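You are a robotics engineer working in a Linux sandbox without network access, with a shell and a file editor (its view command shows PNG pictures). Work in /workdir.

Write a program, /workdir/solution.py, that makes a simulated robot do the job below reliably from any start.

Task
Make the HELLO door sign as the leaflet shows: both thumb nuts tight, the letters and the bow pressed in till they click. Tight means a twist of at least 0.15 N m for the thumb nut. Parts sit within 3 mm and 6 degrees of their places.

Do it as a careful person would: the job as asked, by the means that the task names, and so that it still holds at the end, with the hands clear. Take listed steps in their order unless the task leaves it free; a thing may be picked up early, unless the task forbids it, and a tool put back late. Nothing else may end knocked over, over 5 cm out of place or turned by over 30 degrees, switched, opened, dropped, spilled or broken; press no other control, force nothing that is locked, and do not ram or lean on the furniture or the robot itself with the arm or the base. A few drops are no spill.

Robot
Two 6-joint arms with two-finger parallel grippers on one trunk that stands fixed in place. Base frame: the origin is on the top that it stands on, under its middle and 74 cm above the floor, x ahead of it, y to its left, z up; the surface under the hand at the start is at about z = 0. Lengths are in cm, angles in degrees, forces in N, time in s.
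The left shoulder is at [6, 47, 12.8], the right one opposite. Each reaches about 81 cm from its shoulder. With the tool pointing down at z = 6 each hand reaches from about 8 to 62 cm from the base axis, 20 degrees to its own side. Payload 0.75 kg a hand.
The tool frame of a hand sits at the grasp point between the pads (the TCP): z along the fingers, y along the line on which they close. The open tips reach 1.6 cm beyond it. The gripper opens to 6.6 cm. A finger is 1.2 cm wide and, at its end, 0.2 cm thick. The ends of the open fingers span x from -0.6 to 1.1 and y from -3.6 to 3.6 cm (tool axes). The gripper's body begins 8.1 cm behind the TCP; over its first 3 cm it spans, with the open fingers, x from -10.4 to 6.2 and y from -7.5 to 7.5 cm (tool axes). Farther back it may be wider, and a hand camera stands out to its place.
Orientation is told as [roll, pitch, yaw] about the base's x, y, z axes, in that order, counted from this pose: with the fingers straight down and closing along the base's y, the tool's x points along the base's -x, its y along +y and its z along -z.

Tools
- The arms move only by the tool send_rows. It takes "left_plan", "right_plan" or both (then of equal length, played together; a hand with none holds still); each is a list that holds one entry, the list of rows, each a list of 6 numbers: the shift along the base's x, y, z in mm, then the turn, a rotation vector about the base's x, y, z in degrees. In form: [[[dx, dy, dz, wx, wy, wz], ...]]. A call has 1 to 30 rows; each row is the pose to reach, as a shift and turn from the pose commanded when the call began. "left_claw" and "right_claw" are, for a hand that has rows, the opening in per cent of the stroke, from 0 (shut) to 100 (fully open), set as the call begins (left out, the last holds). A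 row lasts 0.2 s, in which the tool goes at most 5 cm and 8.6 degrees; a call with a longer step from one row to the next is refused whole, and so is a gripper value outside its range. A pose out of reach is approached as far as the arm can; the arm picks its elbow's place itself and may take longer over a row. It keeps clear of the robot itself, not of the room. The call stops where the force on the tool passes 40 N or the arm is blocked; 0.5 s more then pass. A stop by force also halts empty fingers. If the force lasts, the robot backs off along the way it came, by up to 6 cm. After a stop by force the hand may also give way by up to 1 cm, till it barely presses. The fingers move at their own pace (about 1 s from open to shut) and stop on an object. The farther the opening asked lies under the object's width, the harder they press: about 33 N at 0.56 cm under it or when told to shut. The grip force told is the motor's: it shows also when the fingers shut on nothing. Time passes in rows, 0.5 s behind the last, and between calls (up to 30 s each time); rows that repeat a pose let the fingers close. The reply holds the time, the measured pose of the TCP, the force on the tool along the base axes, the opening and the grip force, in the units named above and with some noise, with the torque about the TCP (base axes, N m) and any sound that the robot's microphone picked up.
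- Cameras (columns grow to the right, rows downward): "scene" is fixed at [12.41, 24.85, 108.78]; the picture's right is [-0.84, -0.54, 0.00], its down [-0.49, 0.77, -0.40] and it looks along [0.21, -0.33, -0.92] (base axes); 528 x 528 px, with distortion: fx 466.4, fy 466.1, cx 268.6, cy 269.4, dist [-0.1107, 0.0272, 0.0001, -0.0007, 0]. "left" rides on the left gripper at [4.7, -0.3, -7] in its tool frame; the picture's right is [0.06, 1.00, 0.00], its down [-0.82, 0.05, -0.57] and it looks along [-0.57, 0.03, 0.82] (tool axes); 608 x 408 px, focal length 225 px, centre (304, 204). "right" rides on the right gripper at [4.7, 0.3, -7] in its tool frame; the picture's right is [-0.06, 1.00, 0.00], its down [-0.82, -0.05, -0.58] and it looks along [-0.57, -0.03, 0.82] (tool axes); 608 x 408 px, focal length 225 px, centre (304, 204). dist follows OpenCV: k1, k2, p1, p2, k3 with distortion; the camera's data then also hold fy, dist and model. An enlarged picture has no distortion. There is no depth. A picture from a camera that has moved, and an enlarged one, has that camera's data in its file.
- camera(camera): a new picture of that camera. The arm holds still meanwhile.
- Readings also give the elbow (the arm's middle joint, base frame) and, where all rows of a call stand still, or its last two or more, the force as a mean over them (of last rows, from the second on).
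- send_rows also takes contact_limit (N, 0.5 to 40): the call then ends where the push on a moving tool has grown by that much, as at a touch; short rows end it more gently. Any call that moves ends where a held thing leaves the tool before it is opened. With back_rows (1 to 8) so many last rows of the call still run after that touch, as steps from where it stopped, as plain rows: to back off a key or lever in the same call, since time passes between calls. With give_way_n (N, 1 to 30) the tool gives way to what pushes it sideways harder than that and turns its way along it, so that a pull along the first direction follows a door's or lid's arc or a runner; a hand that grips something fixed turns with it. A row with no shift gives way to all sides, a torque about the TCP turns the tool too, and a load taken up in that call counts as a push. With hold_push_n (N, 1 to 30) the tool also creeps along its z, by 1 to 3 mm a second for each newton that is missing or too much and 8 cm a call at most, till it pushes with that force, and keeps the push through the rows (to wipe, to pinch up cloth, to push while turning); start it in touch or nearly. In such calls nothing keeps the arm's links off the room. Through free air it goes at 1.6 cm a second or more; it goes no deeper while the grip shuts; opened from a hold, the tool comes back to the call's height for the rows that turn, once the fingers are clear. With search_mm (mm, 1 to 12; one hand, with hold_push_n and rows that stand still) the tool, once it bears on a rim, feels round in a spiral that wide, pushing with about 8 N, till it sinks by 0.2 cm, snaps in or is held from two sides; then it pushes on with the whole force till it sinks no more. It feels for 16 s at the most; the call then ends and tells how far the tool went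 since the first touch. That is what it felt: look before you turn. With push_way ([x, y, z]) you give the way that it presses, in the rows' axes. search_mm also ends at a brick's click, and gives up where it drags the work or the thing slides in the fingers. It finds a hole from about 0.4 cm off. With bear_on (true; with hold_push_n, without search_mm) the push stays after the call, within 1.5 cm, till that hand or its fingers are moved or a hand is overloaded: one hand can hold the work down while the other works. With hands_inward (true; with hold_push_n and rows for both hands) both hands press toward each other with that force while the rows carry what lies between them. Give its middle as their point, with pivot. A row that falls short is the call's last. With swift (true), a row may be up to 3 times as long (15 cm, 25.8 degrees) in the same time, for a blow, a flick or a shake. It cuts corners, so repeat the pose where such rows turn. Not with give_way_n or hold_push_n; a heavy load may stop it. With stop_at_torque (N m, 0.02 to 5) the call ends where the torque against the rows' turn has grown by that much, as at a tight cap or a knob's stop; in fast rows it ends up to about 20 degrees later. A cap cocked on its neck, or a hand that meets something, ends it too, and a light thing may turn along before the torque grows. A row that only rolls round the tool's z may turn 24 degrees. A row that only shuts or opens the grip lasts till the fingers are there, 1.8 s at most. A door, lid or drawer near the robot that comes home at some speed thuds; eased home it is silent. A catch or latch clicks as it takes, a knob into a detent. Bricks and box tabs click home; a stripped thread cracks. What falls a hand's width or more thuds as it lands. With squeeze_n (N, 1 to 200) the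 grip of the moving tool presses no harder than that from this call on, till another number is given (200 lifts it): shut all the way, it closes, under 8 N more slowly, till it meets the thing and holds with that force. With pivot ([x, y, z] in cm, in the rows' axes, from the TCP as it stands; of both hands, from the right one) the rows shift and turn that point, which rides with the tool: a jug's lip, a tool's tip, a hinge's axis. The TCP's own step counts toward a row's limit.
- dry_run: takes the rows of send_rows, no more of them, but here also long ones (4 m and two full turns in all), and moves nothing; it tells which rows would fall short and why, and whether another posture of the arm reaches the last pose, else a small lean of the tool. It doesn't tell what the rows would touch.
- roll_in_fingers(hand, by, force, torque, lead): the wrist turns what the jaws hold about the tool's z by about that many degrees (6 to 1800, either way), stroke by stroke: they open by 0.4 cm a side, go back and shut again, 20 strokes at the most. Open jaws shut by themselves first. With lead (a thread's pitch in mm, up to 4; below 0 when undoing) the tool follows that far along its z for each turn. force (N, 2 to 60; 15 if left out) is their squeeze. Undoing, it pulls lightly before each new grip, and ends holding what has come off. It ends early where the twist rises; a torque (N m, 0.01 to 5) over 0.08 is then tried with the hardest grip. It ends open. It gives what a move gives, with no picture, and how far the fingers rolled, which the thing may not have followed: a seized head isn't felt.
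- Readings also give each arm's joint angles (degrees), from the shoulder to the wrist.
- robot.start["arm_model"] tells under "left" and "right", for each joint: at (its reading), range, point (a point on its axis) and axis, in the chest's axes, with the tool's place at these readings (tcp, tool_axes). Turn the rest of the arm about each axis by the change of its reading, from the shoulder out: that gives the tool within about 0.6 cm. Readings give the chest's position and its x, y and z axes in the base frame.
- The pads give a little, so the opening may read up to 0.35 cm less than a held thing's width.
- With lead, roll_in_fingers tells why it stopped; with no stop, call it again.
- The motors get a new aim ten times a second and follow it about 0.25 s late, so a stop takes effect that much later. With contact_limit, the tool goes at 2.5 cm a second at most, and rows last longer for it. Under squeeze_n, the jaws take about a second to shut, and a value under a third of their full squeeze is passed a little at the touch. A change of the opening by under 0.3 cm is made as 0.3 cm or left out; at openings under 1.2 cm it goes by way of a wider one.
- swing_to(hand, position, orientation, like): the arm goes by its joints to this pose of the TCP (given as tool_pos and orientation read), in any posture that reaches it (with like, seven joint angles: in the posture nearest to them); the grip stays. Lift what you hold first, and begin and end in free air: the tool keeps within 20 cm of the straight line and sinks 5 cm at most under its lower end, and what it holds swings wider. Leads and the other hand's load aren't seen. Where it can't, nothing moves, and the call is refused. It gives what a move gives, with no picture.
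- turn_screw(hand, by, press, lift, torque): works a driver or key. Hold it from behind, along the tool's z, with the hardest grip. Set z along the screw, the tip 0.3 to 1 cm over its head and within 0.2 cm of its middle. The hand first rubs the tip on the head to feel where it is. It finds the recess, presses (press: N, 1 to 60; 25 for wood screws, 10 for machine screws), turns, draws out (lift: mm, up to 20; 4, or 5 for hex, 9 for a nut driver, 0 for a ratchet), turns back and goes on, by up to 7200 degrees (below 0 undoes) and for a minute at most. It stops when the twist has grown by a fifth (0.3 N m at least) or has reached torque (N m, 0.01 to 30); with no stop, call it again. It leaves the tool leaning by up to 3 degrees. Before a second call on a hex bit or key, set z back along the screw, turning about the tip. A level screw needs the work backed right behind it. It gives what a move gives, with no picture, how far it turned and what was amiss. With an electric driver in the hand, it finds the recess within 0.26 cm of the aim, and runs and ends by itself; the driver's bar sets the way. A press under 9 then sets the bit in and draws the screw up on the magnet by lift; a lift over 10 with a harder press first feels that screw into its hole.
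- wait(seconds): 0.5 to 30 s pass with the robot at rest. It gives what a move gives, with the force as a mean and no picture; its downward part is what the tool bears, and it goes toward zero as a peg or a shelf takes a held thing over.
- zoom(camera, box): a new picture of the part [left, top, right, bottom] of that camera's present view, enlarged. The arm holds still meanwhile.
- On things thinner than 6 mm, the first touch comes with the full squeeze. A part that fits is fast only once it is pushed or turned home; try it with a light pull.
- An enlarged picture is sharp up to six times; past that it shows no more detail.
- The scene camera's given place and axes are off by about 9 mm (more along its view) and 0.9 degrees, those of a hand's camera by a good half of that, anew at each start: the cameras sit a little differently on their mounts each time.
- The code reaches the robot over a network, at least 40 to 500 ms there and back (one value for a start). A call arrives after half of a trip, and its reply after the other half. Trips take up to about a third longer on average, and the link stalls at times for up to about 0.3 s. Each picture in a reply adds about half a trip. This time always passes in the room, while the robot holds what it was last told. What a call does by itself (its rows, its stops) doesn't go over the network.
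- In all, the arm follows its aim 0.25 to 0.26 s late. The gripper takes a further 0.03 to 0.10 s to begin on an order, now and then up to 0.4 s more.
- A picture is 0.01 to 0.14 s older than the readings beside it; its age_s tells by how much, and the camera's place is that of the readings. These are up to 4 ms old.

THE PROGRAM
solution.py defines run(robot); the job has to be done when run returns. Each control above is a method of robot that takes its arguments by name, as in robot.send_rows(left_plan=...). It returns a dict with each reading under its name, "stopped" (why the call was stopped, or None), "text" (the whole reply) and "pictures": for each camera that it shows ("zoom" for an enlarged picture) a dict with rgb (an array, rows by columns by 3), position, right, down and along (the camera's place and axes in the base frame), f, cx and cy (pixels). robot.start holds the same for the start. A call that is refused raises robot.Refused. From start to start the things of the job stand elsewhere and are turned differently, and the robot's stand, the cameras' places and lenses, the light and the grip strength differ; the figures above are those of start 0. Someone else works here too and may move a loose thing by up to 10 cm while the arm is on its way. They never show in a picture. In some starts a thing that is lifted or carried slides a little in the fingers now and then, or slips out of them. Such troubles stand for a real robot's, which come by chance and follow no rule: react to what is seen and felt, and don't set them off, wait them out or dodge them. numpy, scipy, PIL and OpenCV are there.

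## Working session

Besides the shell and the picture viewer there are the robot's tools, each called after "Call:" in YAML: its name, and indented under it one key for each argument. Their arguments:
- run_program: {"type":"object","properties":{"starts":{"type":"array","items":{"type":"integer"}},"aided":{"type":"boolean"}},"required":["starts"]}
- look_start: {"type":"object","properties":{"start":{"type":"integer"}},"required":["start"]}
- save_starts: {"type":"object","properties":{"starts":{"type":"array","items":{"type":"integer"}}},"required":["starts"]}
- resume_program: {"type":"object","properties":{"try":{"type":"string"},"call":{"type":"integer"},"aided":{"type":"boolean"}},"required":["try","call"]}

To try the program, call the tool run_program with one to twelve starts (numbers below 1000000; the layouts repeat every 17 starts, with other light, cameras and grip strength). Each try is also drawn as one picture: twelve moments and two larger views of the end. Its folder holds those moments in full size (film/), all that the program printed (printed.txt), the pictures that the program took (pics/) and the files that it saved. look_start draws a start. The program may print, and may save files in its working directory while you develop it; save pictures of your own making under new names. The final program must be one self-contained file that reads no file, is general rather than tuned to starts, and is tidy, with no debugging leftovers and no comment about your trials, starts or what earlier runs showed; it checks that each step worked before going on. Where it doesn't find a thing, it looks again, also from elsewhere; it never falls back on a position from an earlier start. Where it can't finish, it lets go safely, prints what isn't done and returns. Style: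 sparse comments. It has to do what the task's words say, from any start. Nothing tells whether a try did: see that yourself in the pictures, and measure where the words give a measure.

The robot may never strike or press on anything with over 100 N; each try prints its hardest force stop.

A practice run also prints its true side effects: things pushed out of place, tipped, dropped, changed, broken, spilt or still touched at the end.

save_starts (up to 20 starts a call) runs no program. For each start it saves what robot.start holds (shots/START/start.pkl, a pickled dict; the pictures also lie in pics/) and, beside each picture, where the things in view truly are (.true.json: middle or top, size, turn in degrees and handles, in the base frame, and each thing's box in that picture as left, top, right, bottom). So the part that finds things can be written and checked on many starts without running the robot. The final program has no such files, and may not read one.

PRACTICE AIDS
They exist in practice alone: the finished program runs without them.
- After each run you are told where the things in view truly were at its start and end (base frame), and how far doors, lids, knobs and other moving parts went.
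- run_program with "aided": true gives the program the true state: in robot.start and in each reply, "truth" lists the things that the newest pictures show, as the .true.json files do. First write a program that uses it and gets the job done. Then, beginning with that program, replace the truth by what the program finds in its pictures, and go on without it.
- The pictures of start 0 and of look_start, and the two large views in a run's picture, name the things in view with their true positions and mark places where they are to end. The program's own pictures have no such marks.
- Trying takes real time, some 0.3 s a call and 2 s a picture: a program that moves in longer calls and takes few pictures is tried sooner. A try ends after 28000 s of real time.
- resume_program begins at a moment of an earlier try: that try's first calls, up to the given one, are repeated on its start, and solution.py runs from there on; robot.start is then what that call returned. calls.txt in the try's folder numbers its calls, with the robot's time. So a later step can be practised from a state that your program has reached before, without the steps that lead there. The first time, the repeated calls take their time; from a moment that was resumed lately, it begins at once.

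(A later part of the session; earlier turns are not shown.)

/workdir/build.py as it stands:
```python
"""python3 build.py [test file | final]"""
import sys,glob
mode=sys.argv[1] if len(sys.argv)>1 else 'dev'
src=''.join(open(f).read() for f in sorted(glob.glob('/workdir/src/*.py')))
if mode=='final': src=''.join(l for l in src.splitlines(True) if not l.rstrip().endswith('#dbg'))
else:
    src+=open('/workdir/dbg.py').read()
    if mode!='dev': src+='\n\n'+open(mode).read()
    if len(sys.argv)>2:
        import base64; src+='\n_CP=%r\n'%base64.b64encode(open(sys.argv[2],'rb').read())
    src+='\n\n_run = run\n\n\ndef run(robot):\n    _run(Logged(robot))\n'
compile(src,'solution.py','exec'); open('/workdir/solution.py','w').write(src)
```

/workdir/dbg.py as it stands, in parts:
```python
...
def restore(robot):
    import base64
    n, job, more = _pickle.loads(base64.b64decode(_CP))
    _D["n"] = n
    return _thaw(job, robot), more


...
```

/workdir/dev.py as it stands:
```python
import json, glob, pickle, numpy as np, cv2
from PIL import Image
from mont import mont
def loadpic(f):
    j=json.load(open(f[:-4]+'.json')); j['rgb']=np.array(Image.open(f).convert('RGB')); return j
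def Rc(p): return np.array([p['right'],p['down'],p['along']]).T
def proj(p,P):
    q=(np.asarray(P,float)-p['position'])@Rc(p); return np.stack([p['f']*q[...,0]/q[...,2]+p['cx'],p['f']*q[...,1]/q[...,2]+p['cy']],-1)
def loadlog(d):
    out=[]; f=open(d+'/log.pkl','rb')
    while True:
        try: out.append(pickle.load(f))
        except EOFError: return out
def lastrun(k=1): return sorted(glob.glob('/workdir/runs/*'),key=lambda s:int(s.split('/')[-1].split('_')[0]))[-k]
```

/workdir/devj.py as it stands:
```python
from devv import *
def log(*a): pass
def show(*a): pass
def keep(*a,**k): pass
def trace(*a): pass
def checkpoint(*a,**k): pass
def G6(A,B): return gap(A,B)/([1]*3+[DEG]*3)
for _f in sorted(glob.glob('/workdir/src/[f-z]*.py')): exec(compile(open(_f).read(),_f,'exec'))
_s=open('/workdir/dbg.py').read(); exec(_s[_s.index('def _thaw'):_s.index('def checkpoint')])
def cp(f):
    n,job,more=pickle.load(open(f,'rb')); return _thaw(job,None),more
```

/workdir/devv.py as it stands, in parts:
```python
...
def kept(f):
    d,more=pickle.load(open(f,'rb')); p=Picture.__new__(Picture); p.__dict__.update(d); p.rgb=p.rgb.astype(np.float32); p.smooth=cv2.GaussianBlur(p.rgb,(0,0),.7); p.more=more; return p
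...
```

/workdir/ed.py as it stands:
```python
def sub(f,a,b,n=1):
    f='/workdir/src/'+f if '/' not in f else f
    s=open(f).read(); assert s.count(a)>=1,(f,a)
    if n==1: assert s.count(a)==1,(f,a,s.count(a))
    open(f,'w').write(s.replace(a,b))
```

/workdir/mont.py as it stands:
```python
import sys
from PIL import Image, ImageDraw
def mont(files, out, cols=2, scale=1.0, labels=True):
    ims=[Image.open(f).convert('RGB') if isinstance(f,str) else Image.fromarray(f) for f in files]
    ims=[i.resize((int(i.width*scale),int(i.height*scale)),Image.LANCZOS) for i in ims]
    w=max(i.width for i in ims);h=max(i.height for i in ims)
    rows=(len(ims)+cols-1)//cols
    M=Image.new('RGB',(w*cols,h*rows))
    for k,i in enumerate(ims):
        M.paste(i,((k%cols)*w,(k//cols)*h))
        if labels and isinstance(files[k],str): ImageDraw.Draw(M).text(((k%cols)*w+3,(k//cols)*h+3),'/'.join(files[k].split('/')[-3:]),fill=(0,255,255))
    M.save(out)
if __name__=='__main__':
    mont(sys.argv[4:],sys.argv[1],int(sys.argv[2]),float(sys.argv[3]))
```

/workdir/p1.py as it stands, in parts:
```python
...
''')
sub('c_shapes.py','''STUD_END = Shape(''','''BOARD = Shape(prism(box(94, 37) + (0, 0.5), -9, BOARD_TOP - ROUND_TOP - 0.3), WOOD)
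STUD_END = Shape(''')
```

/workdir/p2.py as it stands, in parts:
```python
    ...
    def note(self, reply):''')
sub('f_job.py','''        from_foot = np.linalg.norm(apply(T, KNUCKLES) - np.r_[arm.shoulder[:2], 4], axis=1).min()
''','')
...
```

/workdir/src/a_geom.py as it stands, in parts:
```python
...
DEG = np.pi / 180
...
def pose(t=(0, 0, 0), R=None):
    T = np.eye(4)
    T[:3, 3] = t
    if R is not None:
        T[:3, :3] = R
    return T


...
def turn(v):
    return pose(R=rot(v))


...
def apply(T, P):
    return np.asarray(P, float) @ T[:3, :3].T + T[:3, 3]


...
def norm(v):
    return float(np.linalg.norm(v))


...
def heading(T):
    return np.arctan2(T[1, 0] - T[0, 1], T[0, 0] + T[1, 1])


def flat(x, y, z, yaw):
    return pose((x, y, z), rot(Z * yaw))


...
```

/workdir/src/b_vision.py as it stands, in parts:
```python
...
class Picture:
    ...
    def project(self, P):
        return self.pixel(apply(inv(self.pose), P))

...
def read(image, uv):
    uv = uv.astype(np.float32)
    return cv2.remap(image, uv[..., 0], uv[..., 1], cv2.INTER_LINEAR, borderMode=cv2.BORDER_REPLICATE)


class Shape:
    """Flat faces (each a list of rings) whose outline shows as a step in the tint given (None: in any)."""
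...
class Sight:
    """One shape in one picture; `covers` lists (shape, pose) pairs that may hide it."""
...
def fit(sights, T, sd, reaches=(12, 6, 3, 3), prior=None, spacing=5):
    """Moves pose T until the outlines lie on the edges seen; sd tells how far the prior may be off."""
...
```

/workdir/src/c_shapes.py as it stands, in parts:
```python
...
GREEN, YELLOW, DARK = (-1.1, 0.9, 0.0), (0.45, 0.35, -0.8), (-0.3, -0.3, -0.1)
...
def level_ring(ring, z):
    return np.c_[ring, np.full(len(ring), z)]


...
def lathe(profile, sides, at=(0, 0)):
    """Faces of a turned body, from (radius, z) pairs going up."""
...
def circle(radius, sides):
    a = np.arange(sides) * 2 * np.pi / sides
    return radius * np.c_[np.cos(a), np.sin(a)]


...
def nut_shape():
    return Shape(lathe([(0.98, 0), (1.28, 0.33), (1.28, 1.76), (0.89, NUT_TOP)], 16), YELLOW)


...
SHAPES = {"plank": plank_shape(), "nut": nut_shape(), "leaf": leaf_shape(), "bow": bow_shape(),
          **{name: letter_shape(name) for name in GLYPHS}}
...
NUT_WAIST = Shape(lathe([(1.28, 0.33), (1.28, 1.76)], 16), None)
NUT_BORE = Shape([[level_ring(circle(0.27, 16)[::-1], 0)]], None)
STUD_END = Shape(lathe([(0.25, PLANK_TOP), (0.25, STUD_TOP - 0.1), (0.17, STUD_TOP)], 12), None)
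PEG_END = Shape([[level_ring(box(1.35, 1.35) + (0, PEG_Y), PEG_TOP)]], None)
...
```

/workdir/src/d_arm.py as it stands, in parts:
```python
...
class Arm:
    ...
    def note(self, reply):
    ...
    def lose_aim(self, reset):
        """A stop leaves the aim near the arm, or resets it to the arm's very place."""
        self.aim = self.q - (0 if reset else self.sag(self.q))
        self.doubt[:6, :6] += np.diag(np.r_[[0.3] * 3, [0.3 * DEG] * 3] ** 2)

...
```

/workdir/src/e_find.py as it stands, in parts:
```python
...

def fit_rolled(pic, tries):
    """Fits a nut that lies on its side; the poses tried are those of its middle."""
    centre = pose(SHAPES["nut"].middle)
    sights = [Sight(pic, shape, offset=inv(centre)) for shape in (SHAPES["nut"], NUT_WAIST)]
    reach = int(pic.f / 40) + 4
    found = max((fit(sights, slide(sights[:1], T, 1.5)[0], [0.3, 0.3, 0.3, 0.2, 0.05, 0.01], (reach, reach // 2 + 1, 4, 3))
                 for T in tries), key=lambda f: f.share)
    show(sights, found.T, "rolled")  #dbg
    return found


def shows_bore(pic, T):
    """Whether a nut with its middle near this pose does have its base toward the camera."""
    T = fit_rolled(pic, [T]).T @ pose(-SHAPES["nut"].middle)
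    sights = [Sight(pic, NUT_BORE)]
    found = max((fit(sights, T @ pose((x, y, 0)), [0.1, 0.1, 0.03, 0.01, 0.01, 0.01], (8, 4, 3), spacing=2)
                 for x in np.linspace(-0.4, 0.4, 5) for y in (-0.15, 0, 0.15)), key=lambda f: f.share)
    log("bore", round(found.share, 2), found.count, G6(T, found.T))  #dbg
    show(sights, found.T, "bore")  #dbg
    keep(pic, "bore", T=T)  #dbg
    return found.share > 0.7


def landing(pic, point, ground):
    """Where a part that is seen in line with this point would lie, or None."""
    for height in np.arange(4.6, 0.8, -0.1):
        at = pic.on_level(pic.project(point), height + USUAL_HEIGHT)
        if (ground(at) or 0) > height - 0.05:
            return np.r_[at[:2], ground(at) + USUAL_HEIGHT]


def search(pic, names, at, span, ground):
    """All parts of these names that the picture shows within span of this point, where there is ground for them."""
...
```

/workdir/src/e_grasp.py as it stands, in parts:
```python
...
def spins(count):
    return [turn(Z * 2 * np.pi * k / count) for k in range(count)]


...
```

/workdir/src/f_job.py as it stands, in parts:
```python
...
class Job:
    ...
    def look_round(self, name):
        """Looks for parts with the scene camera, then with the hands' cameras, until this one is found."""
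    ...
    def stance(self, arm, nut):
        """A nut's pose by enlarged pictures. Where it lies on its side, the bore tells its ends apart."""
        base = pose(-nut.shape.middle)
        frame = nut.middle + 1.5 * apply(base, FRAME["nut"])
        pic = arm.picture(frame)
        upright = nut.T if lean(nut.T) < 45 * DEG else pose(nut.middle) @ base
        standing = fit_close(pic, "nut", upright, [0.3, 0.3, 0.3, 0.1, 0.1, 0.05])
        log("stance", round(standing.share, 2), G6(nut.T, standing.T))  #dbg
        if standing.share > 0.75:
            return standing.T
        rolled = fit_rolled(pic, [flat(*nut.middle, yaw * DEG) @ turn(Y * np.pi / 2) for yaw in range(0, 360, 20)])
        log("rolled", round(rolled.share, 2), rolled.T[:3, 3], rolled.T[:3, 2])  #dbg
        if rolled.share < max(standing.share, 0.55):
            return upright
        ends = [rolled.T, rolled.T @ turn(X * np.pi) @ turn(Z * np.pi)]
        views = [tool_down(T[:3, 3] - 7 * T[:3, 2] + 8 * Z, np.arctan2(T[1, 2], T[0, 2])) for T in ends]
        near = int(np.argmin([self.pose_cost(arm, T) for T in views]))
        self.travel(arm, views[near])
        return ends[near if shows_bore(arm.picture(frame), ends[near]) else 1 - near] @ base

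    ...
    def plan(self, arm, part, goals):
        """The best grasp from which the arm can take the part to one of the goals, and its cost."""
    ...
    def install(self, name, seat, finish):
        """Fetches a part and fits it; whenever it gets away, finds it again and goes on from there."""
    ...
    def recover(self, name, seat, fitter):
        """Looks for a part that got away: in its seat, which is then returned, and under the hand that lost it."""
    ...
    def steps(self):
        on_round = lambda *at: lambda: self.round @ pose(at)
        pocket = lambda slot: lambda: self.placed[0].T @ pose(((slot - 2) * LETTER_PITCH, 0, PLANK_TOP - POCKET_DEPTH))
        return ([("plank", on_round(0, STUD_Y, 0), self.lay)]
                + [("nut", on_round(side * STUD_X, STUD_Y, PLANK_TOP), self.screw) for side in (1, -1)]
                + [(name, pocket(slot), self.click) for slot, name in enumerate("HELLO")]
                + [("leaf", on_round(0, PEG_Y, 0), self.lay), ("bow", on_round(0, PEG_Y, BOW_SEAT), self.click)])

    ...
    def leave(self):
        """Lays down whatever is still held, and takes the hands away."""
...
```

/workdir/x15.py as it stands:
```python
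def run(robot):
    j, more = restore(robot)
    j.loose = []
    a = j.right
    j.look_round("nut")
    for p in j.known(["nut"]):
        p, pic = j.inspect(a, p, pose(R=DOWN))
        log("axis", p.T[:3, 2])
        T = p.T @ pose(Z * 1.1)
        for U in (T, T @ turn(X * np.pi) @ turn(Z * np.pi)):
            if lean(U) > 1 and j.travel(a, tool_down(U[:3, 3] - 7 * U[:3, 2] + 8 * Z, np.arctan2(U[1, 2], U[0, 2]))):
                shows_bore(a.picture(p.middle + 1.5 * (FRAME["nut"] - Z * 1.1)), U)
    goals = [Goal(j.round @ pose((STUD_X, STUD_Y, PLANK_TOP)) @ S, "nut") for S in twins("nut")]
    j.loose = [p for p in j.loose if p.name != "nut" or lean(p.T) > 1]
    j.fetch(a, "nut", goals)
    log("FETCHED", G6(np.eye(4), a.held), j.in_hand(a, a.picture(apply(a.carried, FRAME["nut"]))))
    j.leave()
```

View /workdir/m.png

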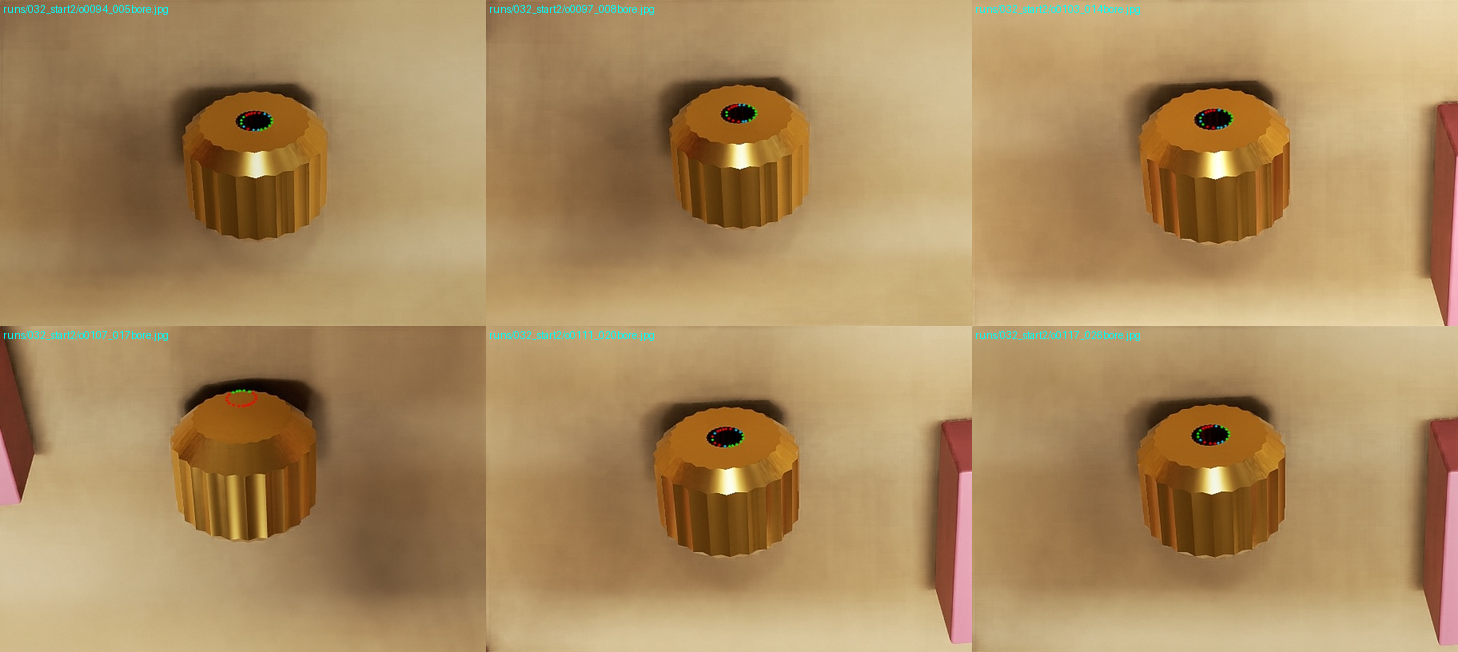

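```bash
cd /workdir && cat > /tmp/e.py <<'EOF'
from ed import sub
s=open('/workdir/src/e_find.py').read()
a=s.index('def shows_bore'); b=s.index('def landing')
s=s[:a]+'''def shows_bore(pic, T):
    """Whether a nut with its middle near this pose does have its base, with the dark bore, toward the camera."""
    T = fit_rolled(pic, [T]).T @ pose(-SHAPES["nut"].middle)
    face = np.array([level_ring(circle(radius, 16), 0) for radius in np.linspace(0.1, 0.5, 5)])
    dark, light = np.percentile(read(pic.smooth, pic.project(apply(T, face))).max(2), (15, 85))
    log("bore", dark, light)  #dbg
    keep(pic, "bore", T=T)  #dbg
    return dark < 0.45 * light


'''+s[b:]
open('/workdir/src/e_find.py','w').write(s)
sub('c_shapes.py','NUT_BORE = Shape([[level_ring(circle(0.27, 16)[::-1], 0)]], None)\n','')
EOF
PYTHONPATH=/workdir python3 /tmp/e.py
cat > /tmp/t.py <<'EOF'
from devj import *
import devv
devv.log=lambda *a: print(*a); devv.show=show; devv.keep=keep
for f in sorted(glob.glob('runs/032_start2/k*bore.pkl')):
    p=kept(f); print(f, shows_bore(p,p.more['T']@pose(SHAPES['nut'].middle)))
EOF
PYTHONPATH=/workdir python3 /tmp/t.py; grep -n "checkpoint\|SLIP" runs/030_start40/log.txt | tail -8; python3 build.py x15.py runs/031_start2/cp_side1.pkl
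```

```text
184:[427 954s] checkpoint held6
199:[444 990s] checkpoint step7
204:[454 1012s] checkpoint held7
219:[475 1050s] checkpoint step8
230:[504 1119s] checkpoint held8
246:[525 1163s] checkpoint step9
257:[558 1247s] checkpoint held9
260:[561 1258s] SLIP bowTraceback (most recent call last):
  File "/tmp/t.py", line 1, in <module>
    from devj import *
  File "/workdir/devj.py", line 1, in <module>
    from devv import *
  File "/workdir/devv.py", line 2, in <module>
    from dev import *
  File "/workdir/dev.py", line 1, in <module>
    import json, glob, pickle, numpy as np, cv2
ModuleNotFoundError: No module named 'cv2'
```

```bash
cd /workdir && echo $PYTHONPATH; cp /tmp/t.py g_bore.py; python3 g_bore.py; grep -n "def shows_bore" -A9 src/e_find.py
```

```text
bore 4.674655175209045 150.36018905639648
runs/032_start2/k0094_006_bore.pkl True
bore 7.7632043838500975 161.78801498413085
runs/032_start2/k0097_009_bore.pkl True
bore 11.655179214477538 179.5927291870117
runs/032_start2/k0103_015_bore.pkl True
bore 135.92147064208984 150.32739334106446
runs/032_start2/k0107_018_bore.pkl False
bore 7.033174443244934 168.12133102416993
runs/032_start2/k0111_021_bore.pkl True
bore 13.745488262176513 162.14954223632813
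runs/032_start2/k0117_027_bore.pkl True
156:def shows_bore(pic, T):
157-    """Whether a nut with its middle near this pose does have its base, with the dark bore, toward the camera."""
158-    T = fit_rolled(pic, [T]).T @ pose(-SHAPES["nut"].middle)
159-    face = np.array([level_ring(circle(radius, 16), 0) for radius in np.linspace(0.1, 0.5, 5)])
160-    dark, light = np.percentile(read(pic.smooth, pic.project(apply(T, face))).max(2), (15, 85))
161-    log("bore", dark, light)  #dbg
162-    keep(pic, "bore", T=T)  #dbg
163-    return dark < 0.45 * light
164-
165-
```

```bash
cd /workdir && cat > x15.py <<'EOF'
def run(robot):
    j, more = restore(robot)
    j.loose = []
    j.look_round("nut")
    try:
        for name, seat, finish in j.steps()[len(j.placed):3]:
            j.install(name, seat, finish)
        print("done")
    except (Trouble, robot.Refused) as trouble:
        print(f"Stopped: {trouble}.")
    j.leave()
EOF
python3 build.py x15.py runs/031_start2/cp_side1.pkl; python3 - <<'EOF'
from devj import *
j,m=cp('runs/031_start2/cp_side1.pkl'); print([p.name for p in j.placed],[p.name for p in j.loose])
j,m=cp('runs/031_start9/cp_side1.pkl'); print([p.name for p in j.placed],[p.name for p in j.loose])
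EOF
cat x14.py
```

```text
[] ['L', 'O', 'L', 'E', 'H']
[] ['O', 'L', 'L', 'H', 'E', 'L']
def run(robot):
    j = Job(robot); j.survey(); j.calibrate(j.right); j.calibrate(j.left)
    a = j.right
    j.look_round("nut")
    for rep in range(2):
        p = min(j.known(["nut"]), key=lambda p: p.middle[1] if rep else -p.middle[1])
        p, pic = j.inspect(a, p, pose(R=DOWN))
        best = None
        for yaw in np.arange(0, 360, 30) * DEG:
            for sg in (1, -1):
                T = pose(p.T[:3, 3] + Z * 1.3) @ turn(Z * yaw) @ pose(R=DOWN) @ turn(Y * sg * 40 * DEG) @ pose(-PAD)
                for y2 in np.arange(0, 360, 30) * DEG:
                    U = pose(p.T[:3, 3] + Z * 1.55) @ turn(Z * y2) @ pose(R=DOWN) @ turn(Y * -sg * 30 * DEG) @ pose(-PAD)
                    c = j.pose_cost(a, T) + j.pose_cost(a, U) + (0 if abs(np.sin((y2 - yaw) / 2)) < 0.6 else 1)
                    if best is None or c < best[0]:
                        best = c, T, U, sg
        c, T, U, sg = best
        log("plan", c, sg)
        a.swing(raised(T, 5), 4.0); a.line(T @ pose(-Z * 3)); a.settle(T @ pose(-Z * 2), 0.15, 2); a.line(T, pace=0.5); a.settle(T, 0.13)
        a.grip(0, rows=7, squeeze_n=200)
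        log("gripped", a.opening)
        a.line(raised(a.tool, 4)); a.swing(raised(U, 4)); a.line(raised(U, 0.6), pace=0.5); a.settle(U, 0.13)
        a.grip(3.8, rows=5); a.line(a.tool @ pose(-Z * 4), pace=0.5); j.rise(a)
        pic = j.look_at(a, p.middle, 10, 0)
        t = min((x for x in _D["truth"] if "nut" in x["name"]), key=lambda x: norm(np.array(x["centre"]) - p.middle))
        log("now", t)
        at = np.array(t["centre"], float)
        for yaw in (0, 60, 120, -60):
            pic = j.look_at(a, at, 10, yaw * DEG)
            keep(pic, "side", truth=t)
            keep(a.picture(at + FRAME["nut"] * 1.25 - Z * 1.3), "sidez", truth=t)
        j.loose.remove(p)
        checkpoint(j, f"side{rep}")
    j.leave()
```

Call:
resume_program:
  try: "031_start2"
  call: 86

```text
start 2: the program ran to its end; ended at 784 s after 323 calls; force stops 0; side effects: none; picture: runs/033_start2/film.png
truly, at the start (base frame, cm): sign plank middle [50.5, 20.5, 1.5], turned -90.0 degrees; leaf spray middle [39.5, 21.0, 1.7], turned -86.0 degrees; thumb nut middle [36.0, -34.4, 2.0], turned -151.0 degrees; thumb nut middle [32.8, -42.9, 2.0], turned 10.0 degrees; h-shaped letter middle [28.2, -49.3, 1.8], turned -95.0 degrees; e-shaped letter middle [37.3, -27.8, 1.8], turned 97.0 degrees; l-shaped letter middle [50.7, -51.9, 1.8], turned -113.0 degrees; l-shaped letter middle [18.1, -42.1, 0.9], turned -168.0 degrees; o-shaped letter middle [42.0, -41.6, 1.8], turned 52.0 degrees; yellow bow middle [24.7, 22.6, 2.2], turned 178.0 degrees
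truly, at the end (base frame, cm): sign plank middle [35.9, -9.3, 2.7], turned -89.0 degrees; leaf spray middle [39.6, 20.8, 1.7], turned -86.0 degrees; thumb nut middle [36.1, -22.4, 4.4], turned 117.0 degrees; thumb nut middle [35.7, 3.8, 4.4], turned -49.0 degrees; h-shaped letter middle [28.3, -49.4, 1.8], turned -95.0 degrees; e-shaped letter middle [37.4, -28.0, 1.8], turned 96.0 degrees; l-shaped letter middle [50.8, -52.1, 1.8], turned -113.0 degrees; l-shaped letter middle [18.1, -42.1, 0.9], turned -168.0 degrees; o-shaped letter middle [42.1, -41.8, 1.8], turned 52.0 degrees; yellow bow middle [24.8, 22.4, 2.2], turned 178.0 degrees
done
```

```bash
cd /workdir && grep -v "^\[[0-9]* [0-9]*s\]   <" runs/033_start2/log.txt | cut -c1-200 | head -120
```

```text
[88 148s] known [('nut', 0.92, array([ 32.9, -44.2,   1.9])), ('nut', 0.87, array([ 36.2, -35.4,   2.1])), ('L', 0.96, array([ 50.8, -53.6,   1.6])), ('O', 0.95, array([ 42.3, -43.2,   1.4])), ('E', 0
[89 148s] known [('nut', 0.92, array([ 32.9, -44.2,   1.9])), ('nut', 0.87, array([ 36.2, -35.4,   2.1])), ('L', 0.96, array([ 50.8, -53.6,   1.6])), ('O', 0.95, array([ 42.3, -43.2,   1.4])), ('E', 0
[91 155s] inspect plank [51.84 18.89  0.66] [('plank', 0.78, array([51.57, 18.77,  1.45]), 0)]
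[93 158s] pre-grasp plank 1.9 0.96 [ 0.02 -0.   -0.   -0.04  0.09 -0.03] 0.4 1.45 [  0.   0. 180.]
[95 161s] at grasp [0.   0.12 0.12 0.05 0.16 0.07]
[96 163s] gripped 5.75 [0.01 0.11 0.11 0.05 0.16 0.07]
[100 170s] in hand plank 0.89 421 [ 0.04 -0.   -0.01  0.26  0.11  0.16] [0.38 0.1  0.05]
[103 175s] staged [0.02 0.12 0.03 0.06 0.12 0.05]
[109 190s] inspect plank [31.55 -4.39  2.67] [('plank', 0.88, array([31.59, -4.11,  2.59]), 0)]
[111 194s] pre-grasp plank 0.0 0.97 [ 0.02  0.04  0.01 -0.02 -0.18 -0.11] 0.5 2.6 [0. 0. 0.]
[114 198s] at grasp [-0.04  0.01 -0.21 -0.22  0.33  0.02]
[115 200s] gripped 5.75 [-0.05  0.02 -0.2  -0.22  0.33  0.02]
[116 202s] checkpoint held0
[120 207s] round 1.0 173 [-0.1   0.02 -0.04 -0.1  -0.11  0.03] [0.03 0.02 0.01 0.09 0.09 0.18]
[120 207s] in hand plank 0.94 444 [ 0.07 -0.01 -0.03 -0.46 -0.23 -0.05] [0.29 0.06 0.05]
[123 212s] PECK plank 0.55 [ 36.15 -10.44] [5.2 5.3 0.8]
[123 212s] ENTERED plank 0 [ 0.09 -0.03  1.55 -0.36 -0.43 -0.01]
[124 214s] down [ 0.12 -0.1   0.1  -0.19 -0.29 -0.09] [ 0.  -0.4 -0.6]
[127 218s] seated? plank 0.96 378 [-0.05  0.01 -0.03 -0.11 -0.24 -0.02]
[130 223s] inspect nut [ 32.86 -44.18   1.94] [('nut', 0.77, array([ 32.82, -44.09,   2.1 ]), 7)]
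[131 223s] stance 0.52 [-0.01 -0.16 -1.13 -5.68  2.39 -1.45]
[131 223s] rolled 0.66 [ 32.93 -44.21   1.2 ] [-0.05 -1.    0.04]
[134 230s] bore 92.35 161.64
[137 236s] inspect nut [ 36.15 -35.37   2.06] []
[139 238s] inspect nut [ 41.22 -37.6    2.13] [('nut', 0.95, array([ 41.28, -37.61,   2.44]), 1)]
[140 238s] stance 0.97 [-0.05  0.01  0.05  1.07  0.2   8.55]
[142 240s] pre-grasp nut 0.0 0.97 [-0.07 -0.05 -0.19  0.11 -0.19 -0.06] 0.9 2.29 [0. 0. 0.]
[144 243s] at grasp [-0.04  0.05 -0.06  0.06 -0.08  0.18]
[145 246s] gripped 2.45 [-0.04  0.05 -0.06  0.06 -0.08  0.18]
[146 247s] checkpoint held1
[150 256s] round 0.96 203 [ 0.02  0.    0.07 -0.05 -0.08  0.05] [0.01 0.02 0.04 0.13 0.16 0.09]
[151 256s] in hand nut 0.97 186 [ 0.05  0.01 -0.14  0.09 -1.07  0.12] [0.35 0.25 0.33]
[151 256s] mouth 0.83 27 [0.03 0.01 0.   0.   0.   0.  ] [0.01 0.01 0.03 0.11 0.11 0.11]
[151 256s] sign 0.96 343 [-0.    0.    0.02 -0.05 -0.03  0.  ] [0.01 0.01 0.01 0.09 0.11 0.07]
[154 260s] in hand nut 0.92 273 [-0.01 -0.    0.02 -0.07  0.09 -0.12] [0.19 0.14 0.18]
[155 260s] sign 1.0 458 [-0.04  0.    0.03 -0.13 -0.08 -0.06] [0.01 0.01 0.01 0.05 0.1  0.07]
[155 260s] HOVER nut [-0.04  0.    0.01  0.    0.   -0.06]
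[159 266s] PECK nut 0.19 [ 35.95 -23.43] [-3.2 -3.3 -2.1]
[159 266s] ENTERED nut 0 [-0.02 -0.05  0.71 -0.45  0.02  0.04]
[162 271s] stroke False True
[166 276s] seated? nut 0.95 355 [ 0.06  0.19  0.71 -1.04 -0.03 -1.65]
[173 295s] stroke False True
[177 300s] seated? nut 0.94 343 [ 0.14 -0.11  0.59  0.07  1.11  9.42]
[183 319s] stroke False True
[187 324s] seated? nut 0.94 346 [-0.01  0.07  0.5  -0.11  1.07 -7.84]
[193 342s] stroke False True
[197 347s] seated? nut 0.93 334 [ 0.    0.01  0.4  -0.07  1.08  5.87]
[204 367s] stroke False True
[208 372s] seated? nut 0.94 340 [ 0.07 -0.04  0.33  0.    1.08  4.38]
[214 392s] stroke False True
[218 397s] seated? nut 0.94 336 [ 0.05 -0.04  0.26 -0.1   1.05  4.99]
[225 418s] stroke False True
[229 423s] seated? nut 0.95 336 [ 0.08 -0.06  0.16 -0.07  1.09  2.37]
[235 441s] stopped right stopped in row 10 (right hand): the torque grew by the amount asked; the commanded pose is now the measured one []
[237 443s] twist 0.13 72 2.4
[239 444s] twist 0.21 76 2.4
[241 446s] twist 0.29 81 2.42
[242 447s] stroke True True
[244 448s] seated? nut 0.94 297 [ 0.04  0.15  0.1  -0.75 -0.67 -3.52]
[249 458s] inspect nut [ 32.61 -44.49   1.62] [('nut', 0.77, array([ 32.87, -44.02,   2.43]), 5)]
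[250 458s] stance 0.54 [-0.11 -0.58 -1.01 -9.2  -1.14 -0.47]
[250 458s] rolled 0.61 [ 32.87 -44.02   2.96] [-1.    0.02  0.01]
[252 464s] bore 4.86 149.33
[254 470s] inspect nut [ 32.87 -44.02   2.96] [('nut', 0.92, array([ 32.84, -44.1 ,   2.38]), 87)]
[255 470s] stance 0.53 [  -1.69    0.17    1.02 -124.24    7.6  -124.35]
[255 470s] rolled 0.63 [ 32.93 -44.15   2.85] [ 1.   -0.02 -0.02]
[257 477s] bore 4.26 146.68
[259 480s] pre-grasp nut 61.3 0.72 [ 0.39  0.08 -0.18  0.28 -0.24  5.17] 88.9 2.48 [  0. -60.   0.]
[262 485s] at grasp [ 0.04 -0.07  0.14  0.03  0.09 -0.11]
[263 487s] gripped 2.45 [ 0.03 -0.06  0.11  0.03  0.09 -0.11]
[267 496s] in hand nut 0.96 67 [ 0.26 -0.03 -0.03 -0.01  0.11 -5.08] [0.73 1.12 2.04]
[270 502s] staged [-0.06 -0.05 -0.09  0.04 -0.02  0.22]
[275 512s] inspect nut [30.31 -1.56  3.63] [('nut', 0.96, array([29.87, -1.06,  3.37]), 1)]
[276 512s] stance 1.0 [ 0.03 -0.04  0.14 -2.17 -1.9  -1.22]
[278 515s] pre-grasp nut 1.0 0.93 [-0.14 -0.02 -0.2   1.11  1.28 -0.17] 0.9 3.31 [0. 0. 0.]
[281 519s] at grasp [ 0.08 -0.06 -0.14 -0.2  -0.21  0.15]
[282 522s] gripped 2.42 [ 0.08 -0.02 -0.17 -0.2  -0.21  0.16]
[286 529s] in hand nut 0.9 103 [ 0.06 -0.01 -0.12 -0.58 -0.89 -1.28] [0.81 0.6  0.78]
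[289 534s] staged [ 0.01  0.04 -0.11 -0.07  0.2   0.11]
[295 549s] inspect nut [29.95 -1.24  3.34] [('nut', 0.95, array([30.07, -1.38,  3.27]), 6)]
[296 549s] stance 0.88 [-0.13 -0.09  0.23 -2.18  2.7  -0.16]
[298 552s] pre-grasp nut 0.0 0.95 [-0.13 -0.01 -0.13 -1.11  0.98 -0.06] 1.3 3.36 [0. 0. 0.]
[302 558s] at grasp [-0.05 -0.1  -0.02 -0.18 -0.06  0.12]
[303 561s] gripped 2.42 [-0.05 -0.12 -0.05 -0.08 -0.16  0.12]
[304 563s] checkpoint held2
[308 568s] round 0.98 338 [ 0.23  0.3  -0.09  0.22  0.01  1.43] [0.01 0.01 0.02 0.11 0.12 0.06]
[309 568s] in hand nut 0.85 171 [ 0.04 -0.02 -0.14 -0.07 -1.01 -0.1 ] [0.42 0.32 0.43]
[309 568s] mouth 0.74 30 [-0.07 -0.03  0.   -0.    0.   -0.  ] [0.01 0.01 0.03 0.11 0.11 0.11]
[309 568s] sign 0.98 554 [-0.    0.   -0.   -0.09 -0.18 -0.01] [0.01 0.01 0.02 0.08 0.1  0.07]
[312 572s] in hand nut 0.9 249 [-0.01  0.01  0.03  0.2  -0.29  0.51] [0.23 0.17 0.23]
[313 572s] sign 0.97 817 [ 0.02 -0.03 -0.02  0.01 -0.28 -0.1 ] [0.01 0.01 0.01 0.07 0.09 0.06]
[313 572s] HOVER nut [ 0.02 -0.04 -0.01  0.    0.   -0.09]
[315 576s] PECK nut 0.13 [36.31  2.34] [ 0.  -0.6  3.5]
[315 576s] ENTERED nut 0 [-0.04 -0.    0.77  0.38 -0.14  0.57]
[320 590s] stroke False True
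[324 596s] seated? nut 0.92 352 [ 0.16 -0.12  0.7   1.11 -0.08 -1.78]
[333 621s] stroke False True
[337 627s] seated? nut 0.93 340 [-0.06 -0.04  0.61  1.21  0.41  2.28]
[343 647s] stroke False True
[347 654s] seated? nut 0.94 344 [-0.08 -0.01  0.51  1.19  0.4   2.79]
[354 675s] stroke False True
[358 681s] seated? nut 0.92 336 [ 0.   -0.07  0.42  1.18  0.37  2.59]
[365 702s] stroke False True
[369 706s] seated? nut 0.93 330 [ 0.07 -0.07  0.34  1.16  0.43  0.18]
[375 726s] stroke False True
[379 731s] seated? nut 0.92 326 [ 0.01 -0.    0.25  1.14  0.43  2.35]
[385 752s] stroke False True
[389 757s] seated? nut 0.93 322 [-0.05 -0.07  0.17  1.15  0.46 -0.48]
[392 764s] stopped left stopped in row 4 (left hand): the torque grew by the amount asked; the commanded pose is now the measured one []
[394 765s] twist 0.22 -130 2.45
[396 767s] twist 0.18 -125 2.42
[398 769s] twist 0.2 -120 2.42
[400 771s] twist 0.25 -116 2.42
[402 773s] twist 0.32 -111 2.42
[403 773s] stroke True True
[405 775s] seated? nut 0.88 305 [ 0.06  0.01  0.15  1.11 -0.33 -5.07]
```

```bash
cd /workdir && python3 mont.py m.png 3 0.8 runs/033_start2/o0*rolled.jpg; ls runs/033_start2/o0*rolled.jpg runs/031_start*/k*side*; cat g_side2.py
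```

```text
runs/031_start2/k0044_008_side.pkl
runs/031_start2/k0045_009_sidez.pkl
runs/031_start2/k0047_010_side.pkl
runs/031_start2/k0048_011_sidez.pkl
runs/031_start2/k0050_012_side.pkl
runs/031_start2/k0051_013_sidez.pkl
runs/031_start2/k0054_014_side.pkl
runs/031_start2/k0055_015_sidez.pkl
runs/031_start2/k0075_017_side.pkl
runs/031_start2/k0076_018_sidez.pkl
runs/031_start2/k0078_019_side.pkl
runs/031_start2/k0079_020_sidez.pkl
runs/031_start2/k0081_021_side.pkl
runs/031_start2/k0082_022_sidez.pkl
runs/031_start2/k0085_023_side.pkl
runs/031_start2/k0086_024_sidez.pkl
runs/031_start9/k0042_008_side.pkl
runs/031_start9/k0043_009_sidez.pkl
runs/031_start9/k0045_010_side.pkl
runs/031_start9/k0046_011_sidez.pkl
runs/031_start9/k0048_012_side.pkl
runs/031_start9/k0049_013_sidez.pkl
runs/031_start9/k0052_014_side.pkl
runs/031_start9/k0053_015_sidez.pkl
runs/031_start9/k0073_017_side.pkl
runs/031_start9/k0074_018_sidez.pkl
runs/031_start9/k0076_019_side.pkl
runs/031_start9/k0077_020_sidez.pkl
runs/031_start9/k0079_021_side.pkl
runs/031_start9/k0080_022_sidez.pkl
runs/031_start9/k0083_023_side.pkl
runs/031_start9/k0084_024_sidez.pkl
runs/033_start2/o0131_015rolled.jpg
runs/033_start2/o0134_016rolled.jpg
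runs/033_start2/o0250_048rolled.jpg
runs/033_start2/o0252_049rolled.jpg
runs/033_start2/o0255_053rolled.jpg
runs/033_start2/o0257_054rolled.jpg
from devj import *
import devv; devv.show=show
ims=[]
def test(p,c,tag):
    up=fit_close(p,'nut',pose(c-Z*1.1),[0.25,0.25,0.25,0.07,0.07,0.05])
    F=fit_rolled(p,[flat(*c,yaw*DEG)@turn(Y*90*DEG) for yaw in range(0,360,20)])
    print(tag,'upright %.2f side %.2f'%(up.share,F.share),round(heading(F.T@turn(-Y*90*DEG))/DEG),(F.T[:3,3]-c).round(2))
    return F
for f in sorted(glob.glob('runs/031_start*/k*_side.pkl')):
    w=kept(f); t=w.more['truth']; c=np.array(t['centre'],float)
    parts=search(w,['nut'],c,6,lambda q:0.9); q=min(parts,key=lambda q:norm(q.middle-c),default=None)
    if q is None or norm(q.middle-c)>3: print(f,'not found'); continue
    n=int(f.split('/k')[1][:4]); p=kept(glob.glob(f.split('/k')[0]+'/k%04d*sidez.pkl'%(n+1))[0])
    F=test(p,q.middle,'%s tilt %d wide %.2f lean %d z %.1f'%(f[9:23],t['tilt'],q.score,lean(q.T)/DEG,q.middle[2]))
    cv2.imwrite('v/d%d.png'%len(ims),overlay([(Sight(p,s,offset=pose(-Z*1.1)),F.T) for s in (SHAPES['nut'],NUT_WAIST)])[:,60:508,::-1]); ims.append('v/d%d.png'%len(ims))
k=0
for f in sorted(glob.glob('runs/030_start*/k*_pre.pkl')):
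    p=kept(f)
    if p.more['part'][0]=='nut':
        k+=1
        if k%4==0: test(p,apply(p.more['part'][1],Z*1.1),f[9:23])
os.system('python3 mont.py m.png 4 0.6 '+' '.join(ims[:8]+ims[12:]))
```

View /workdir/m.png

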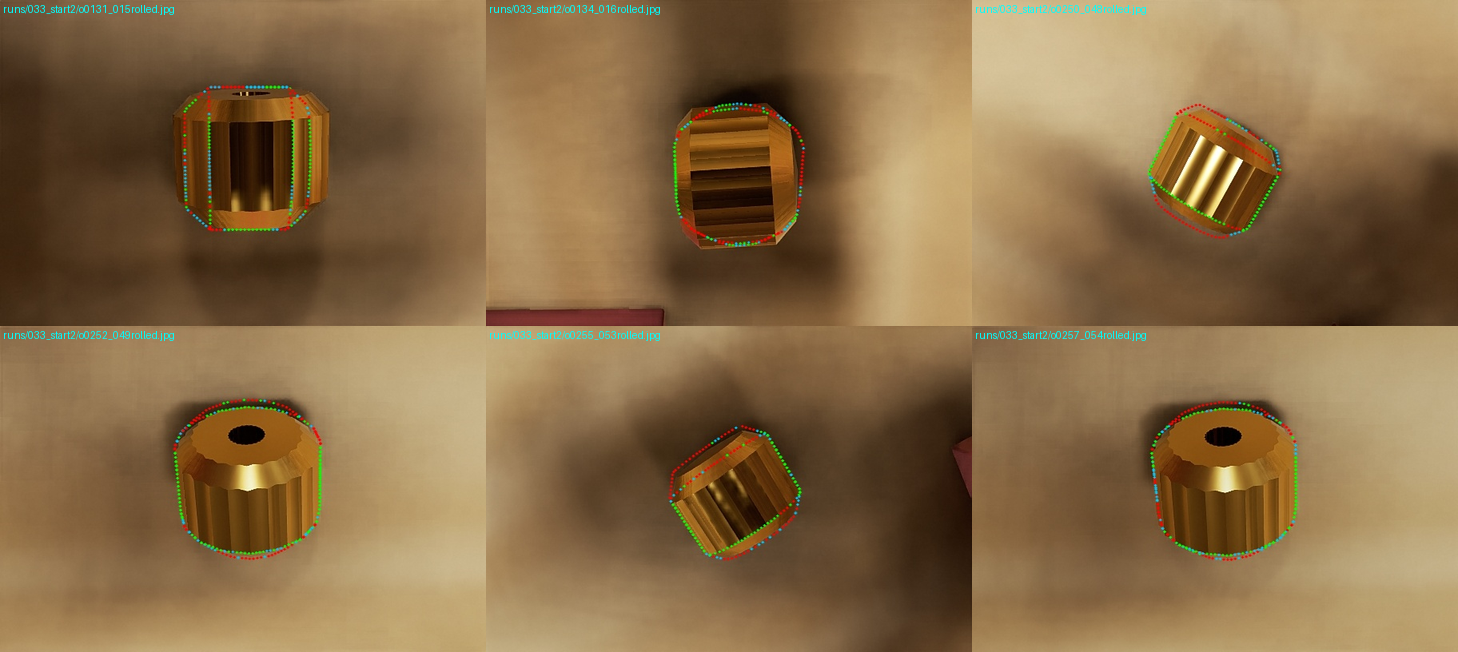

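```bash
cd /workdir && cat > g_side3.py <<'EOF'
from devj import *
import devv; devv.show=show
def flutes(pic, at):
    view = pic.plan(at, 0.7, 0.02)
    level = np.log(view.smooth.mean(2) + 10)
    down, right = np.gradient(level)
    across = (right - 1j * down) ** 2
    return np.angle(-across.sum()) / 2, abs(across.sum()) / (abs(across).sum() + 1e-9), abs(across).mean()**.5
S=[]
for f in sorted(glob.glob('runs/031_start*/k*_side.pkl')):
    w=kept(f); t=w.more['truth']; c=np.array(t['centre'],float)
    parts=search(w,['nut'],c,6,lambda q:0.9); q=min(parts,key=lambda q:norm(q.middle-c),default=None)
    if q is None or norm(q.middle-c)>3: print(f,'not found'); continue
    n=int(f.split('/k')[1][:4]); p=kept(glob.glob(f.split('/k')[0]+'/k%04d*sidez.pkl'%(n+1))[0])
    a,coh,e=flutes(p,q.middle)
    F=fit_rolled(p,[flat(*q.middle,a+s)@turn(Y*90*DEG) for s in (0,np.pi)])
    print(f[9:23],t['tilt'],'flute %.0f coh %.2f e %.3f'%(a/DEG,coh,e),'fit %.2f %.0f'%(F.share,heading(F.T@turn(-Y*90*DEG))/DEG),F.T[:3,3])
    if t['tilt']>45: S.append((p,F.T))
k=0
for f in sorted(glob.glob('runs/030_start*/k*_pre.pkl')):
    p=kept(f)
    if p.more['part'][0]=='nut':
        k+=1
        if k%4==0: print(f[9:23],'%.1f %.2f %.3f'%flutes(p,apply(p.more['part'][1],Z*1.1)))
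def mk(g):
    R,r0,z1,z2,r3,L=g
    return [Shape(lathe([(r0,0),(R,z1),(R,z2),(r3,L)],24),YELLOW),Shape(lathe([(R,z1),(R,z2)],24),None)]
def score(g):
    out=[];zs=[]
    for p,T in S:
        ss=[Sight(p,s,offset=pose(-Z*g[5]/2)) for s in mk(g)]
        F=max((fit(ss,U,[0.3,0.3,0.3,0.2,0.05,0.01],(10,6,4,3)) for U in (T,T@turn(X*np.pi)@turn(Z*np.pi))),key=lambda f:f.share); out.append(F.share); zs.append(F.T[2,3])
    return np.mean(out),np.mean(zs)
g=np.array([1.3,.98,.33,1.76,.89,2.2]); best=score(g); print(g,best)
for st in (0.08,0.04,0.02):
  for rep in range(2):
    for i in range(1,6):
        for d in (st,-st):
            h=g.copy(); h[i]+=d
            s=score(h)
            if s[0]>best[0]: g,best=h,s; print(g,best)
EOF
timeout 550 python3 g_side3.py
```

```text
start2/k0044_0 90 flute 2 coh 0.46 e 0.150 fit 0.70 -177 [ 36.093 -35.356   2.186]
start2/k0047_0 90 flute 3 coh 0.95 e 0.200 fit 0.86 3 [ 36.202 -35.283   1.912]
start2/k0050_0 90 flute 3 coh 0.84 e 0.224 fit 0.90 2 [ 36.146 -35.286   1.888]
start2/k0054_0 90 flute 3 coh 0.97 e 0.156 fit 0.82 3 [ 36.274 -35.482   1.378]
start2/k0075_0 90 flute -1 coh 0.57 e 0.157 fit 0.67 -2 [ 32.711 -44.082   2.189]
start2/k0078_0 90 flute -2 coh 0.91 e 0.160 fit 0.83 -2 [ 32.817 -44.042   1.94 ]
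start2/k0081_0 90 flute -2 coh 0.71 e 0.166 fit 0.90 -2 [ 32.738 -44.033   1.889]
start2/k0085_0 90 flute -2 coh 0.98 e 0.151 fit 0.80 -1 [ 32.84  -44.035   2.017]
start9/k0042_0 0 flute -83 coh 0.55 e 0.150 fit 0.32 102 [ 30.659 -27.272   2.366]
start9/k0045_0 0 flute -16 coh 0.44 e 0.124 fit 0.36 166 [ 30.662 -27.319   2.438]
start9/k0048_0 0 flute 4 coh 0.54 e 0.109 fit 0.36 2 [ 30.905 -27.238   2.221]
start9/k0052_0 0 flute -1 coh 0.58 e 0.110 fit 0.37 177 [ 30.582 -27.248   2.332]
start9/k0073_0 90 flute -61 coh 0.76 e 0.124 fit 0.66 118 [ 43.285 -34.308   2.075]
start9/k0076_0 90 flute -60 coh 0.90 e 0.163 fit 0.71 -62 [ 43.411 -34.308   2.004]
start9/k0079_0 90 flute -60 coh 0.87 e 0.165 fit 0.67 118 [ 43.469 -34.418   2.803]
start9/k0083_0 90 flute -60 coh 0.47 e 0.101 fit 0.64 119 [ 43.258 -34.182   2.223]
start26/k0207_ -1.3 0.55 0.083
start29/k0204_ 1.2 0.28 0.150
start30/k0209_ 1.4 0.59 0.159
start31/k0176_ -1.0 0.46 0.104
start33/k0205_ 0.9 0.49 0.124
start36/k0213_ 1.3 0.51 0.139
start40/k0186_ 1.5 0.60 0.139
start42/k0202_ 0.2 0.24 0.088
start44/k0290_ -1.6 0.57 0.161
start44/k0655_ -0.3 0.34 0.086
start45/k0205_ 1.5 0.46 0.077
[1.3  0.98 0.33 1.76 0.89 2.2 ] (np.float64(0.774293858024881), np.float64(1.8405025715180523))
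[1.3  0.9  0.33 1.76 0.89 2.2 ] (np.float64(0.7773578354087727), np.float64(1.8368650593752542))
[1.3  0.9  0.33 1.76 0.81 2.2 ] (np.float64(0.792702657507515), np.float64(1.830938547994543))
[1.3  0.82 0.33 1.76 0.81 2.2 ] (np.float64(0.801333966160168), np.float64(1.880945821311099))
[1.3  0.82 0.37 1.76 0.81 2.2 ] (np.float64(0.8055415287896018), np.float64(1.8354350568102566))
```

```bash
cd /workdir && cat > /tmp/e.py <<'EOF'
from ed import sub
sub('e_find.py','''def fit_rolled(pic, tries):''','''def flute_heading(pic, at):
    """The way that the flutes, and so the axis, run on a nut that lies on its side here."""
    down, right = np.gradient(np.log(pic.plan(at, 0.7, 0.02).smooth.mean(2) + 10))
    return np.angle(-np.sum((right - 1j * down) ** 2)) / 2


def fit_rolled(pic, tries):''')
sub('f_job.py','''        rolled = fit_rolled(pic, [flat(*nut.middle, yaw * DEG) @ turn(Y * np.pi / 2) for yaw in range(0, 360, 20)])
''','''        along = flat(*nut.middle, flute_heading(pic, nut.middle))
        rolled = fit_rolled(pic, [along @ S @ turn(Y * np.pi / 2) for S in spins(2)])
''')
sub('f_job.py','rolled.share < max(standing.share, 0.55)','rolled.share < max(standing.share - 0.1, 0.48)')
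sub('c_shapes.py','lathe([(0.98, 0), (1.28, 0.33)','lathe([(0.9, 0), (1.28, 0.33)')
EOF
python3 /tmp/e.py; sed -n 255,275p runs/030_start40/log.txt | cut -c1-220; sed -n 555,570p runs/030_start40/calls.txt
```

```text
[556 1242s] at grasp [ 0.   -0.12  0.11 -0.28 -0.14  0.11]
[557 1245s] gripped 1.22 [ 0.01 -0.11  0.12 -0.29 -0.05  0.15]
[558 1247s] checkpoint held9
[561 1258s]   <send_rows> stopped in row 4 (right hand): the held thing left the tool; the commanded pose is now the measured one
[561 1258s] stopped right stopped in row 4 (right hand): the held thing left the tool; the commanded pose is now the measured one []
[561 1258s] SLIP bow
[582 1313s] known [('bow', 0.78, array([ 35.6, -10.8,   4.3]))]
[586 1329s] inspect bow [ 35.55 -10.8    4.29] []
[599 1365s] known [('bow', 0.81, array([ 35.5, -10.8,   4.3]))]
[603 1381s] inspect bow [ 35.47 -10.77   4.25] []
[616 1417s] known [('bow', 0.78, array([ 35.6, -10.7,   4.3]))]
[619 1429s] inspect bow [ 35.57 -10.72   4.34] []
[631 1462s] known [('bow', 0.78, array([ 35.5, -10.7,   4.4]))]
[634 1474s] inspect bow [ 35.52 -10.7    4.38] []
[646 1507s] known [('bow', 0.79, array([ 35.6, -10.8,   4.3]))]
[650 1524s] inspect bow [ 35.56 -10.79   4.28] []
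[663 1559s] known [('bow', 0.79, array([ 35.5, -10.7,   4.4]))]
[666 1572s] inspect bow [ 35.48 -10.66   4.37] []
[678 1605s] known [('bow', 0.78, array([ 35.4, -10.5,   4.5]))]
[681 1617s] inspect bow [ 35.45 -10.53   4.48] []
[693 1650s] known [('bow', 0.79, array([ 35.5, -10.7,   4.4]))]
555 1240.6 s send_rows
556 1242.5 s send_rows
557 1245.0 s send_rows
558 1247.1 s send_rows
559 1248.8 s send_rows
560 1255.8 s send_rows
561 1257.8 s send_rows
562 1259.9 s send_rows
563 1262.0 s send_rows
564 1264.2 s send_rows
565 1264.6 s camera
566 1270.0 s send_rows
567 1270.4 s camera
568 1277.0 s send_rows
569 1279.2 s send_rows
570 1279.5 s camera
```

```bash
cd /workdir && cat > x16.py <<'EOF'
def run(robot):
    j, more = restore(robot)
    j.right.note(robot.start)
    j.right.lose_aim(True)
    name, seat, finish = j.steps()[-1]
    try:
        j.recover(name, seat, j.right)
        j.install(name, seat, finish)
        print("done")
    except (Trouble, robot.Refused) as trouble:
        print(f"Stopped: {trouble}.")
    j.leave()
EOF
python3 build.py x16.py runs/030_start40/cp_held9.pkl
```

```text
(no output)
```

Call:
resume_program:
  try: "030_start40"
  call: 561

```text
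start 40: the program ran to its end; ended at 1519 s after 95 calls; force stops 0; side effects: none; picture: runs/034_start40/film.png
truly, at the start (base frame, cm): sign plank middle [56.5, 28.2, 1.3], turned -94.0 degrees; leaf spray middle [41.9, 17.4, 1.7], turned 91.0 degrees; thumb nut middle [25.6, -46.7, 2.0], turned -98.0 degrees; thumb nut middle [47.6, -52.4, 2.0], turned -175.0 degrees; h-shaped letter middle [18.2, -31.3, 1.3], turned -125.0 degrees; e-shaped letter middle [56.3, -28.6, 1.6], turned 30.0 degrees; l-shaped letter middle [47.0, -31.1, 1.8], turned 55.0 degrees; l-shaped letter middle [40.1, -51.2, 1.8], turned 71.0 degrees; o-shaped letter middle [50.1, -41.4, 1.8], turned 58.0 degrees; yellow bow middle [20.5, 13.6, 1.6], turned 52.0 degrees; door round middle [38.4, -9.0, 2.5], turned -90.0 degrees; sign board middle [38.0, -9.0, 1.4], turned -90.0 degrees; door sign leaflet middle [70.1, -11.5, 13.3], turned -90.0 degrees
truly, at the end (base frame, cm): sign plank middle [35.5, -9.1, 2.7], turned -88.0 degrees; leaf spray middle [46.0, -8.8, 2.9], turned 92.0 degrees; thumb nut middle [35.9, -22.2, 4.4], turned 179.0 degrees; thumb nut middle [35.0, 4.0, 4.4], turned 136.0 degrees; h-shaped letter middle [35.2, -0.7, 3.7], turned 92.0 degrees; e-shaped letter middle [35.4, -4.9, 3.7], turned -88.0 degrees; l-shaped letter middle [35.7, -13.3, 3.7], turned -88.0 degrees; l-shaped letter middle [35.5, -9.1, 3.7], turned -88.0 degrees; o-shaped letter middle [35.8, -17.5, 3.7], turned -88.0 degrees; yellow bow middle [44.8, -8.8, 4.2], turned -89.0 degrees
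done
```

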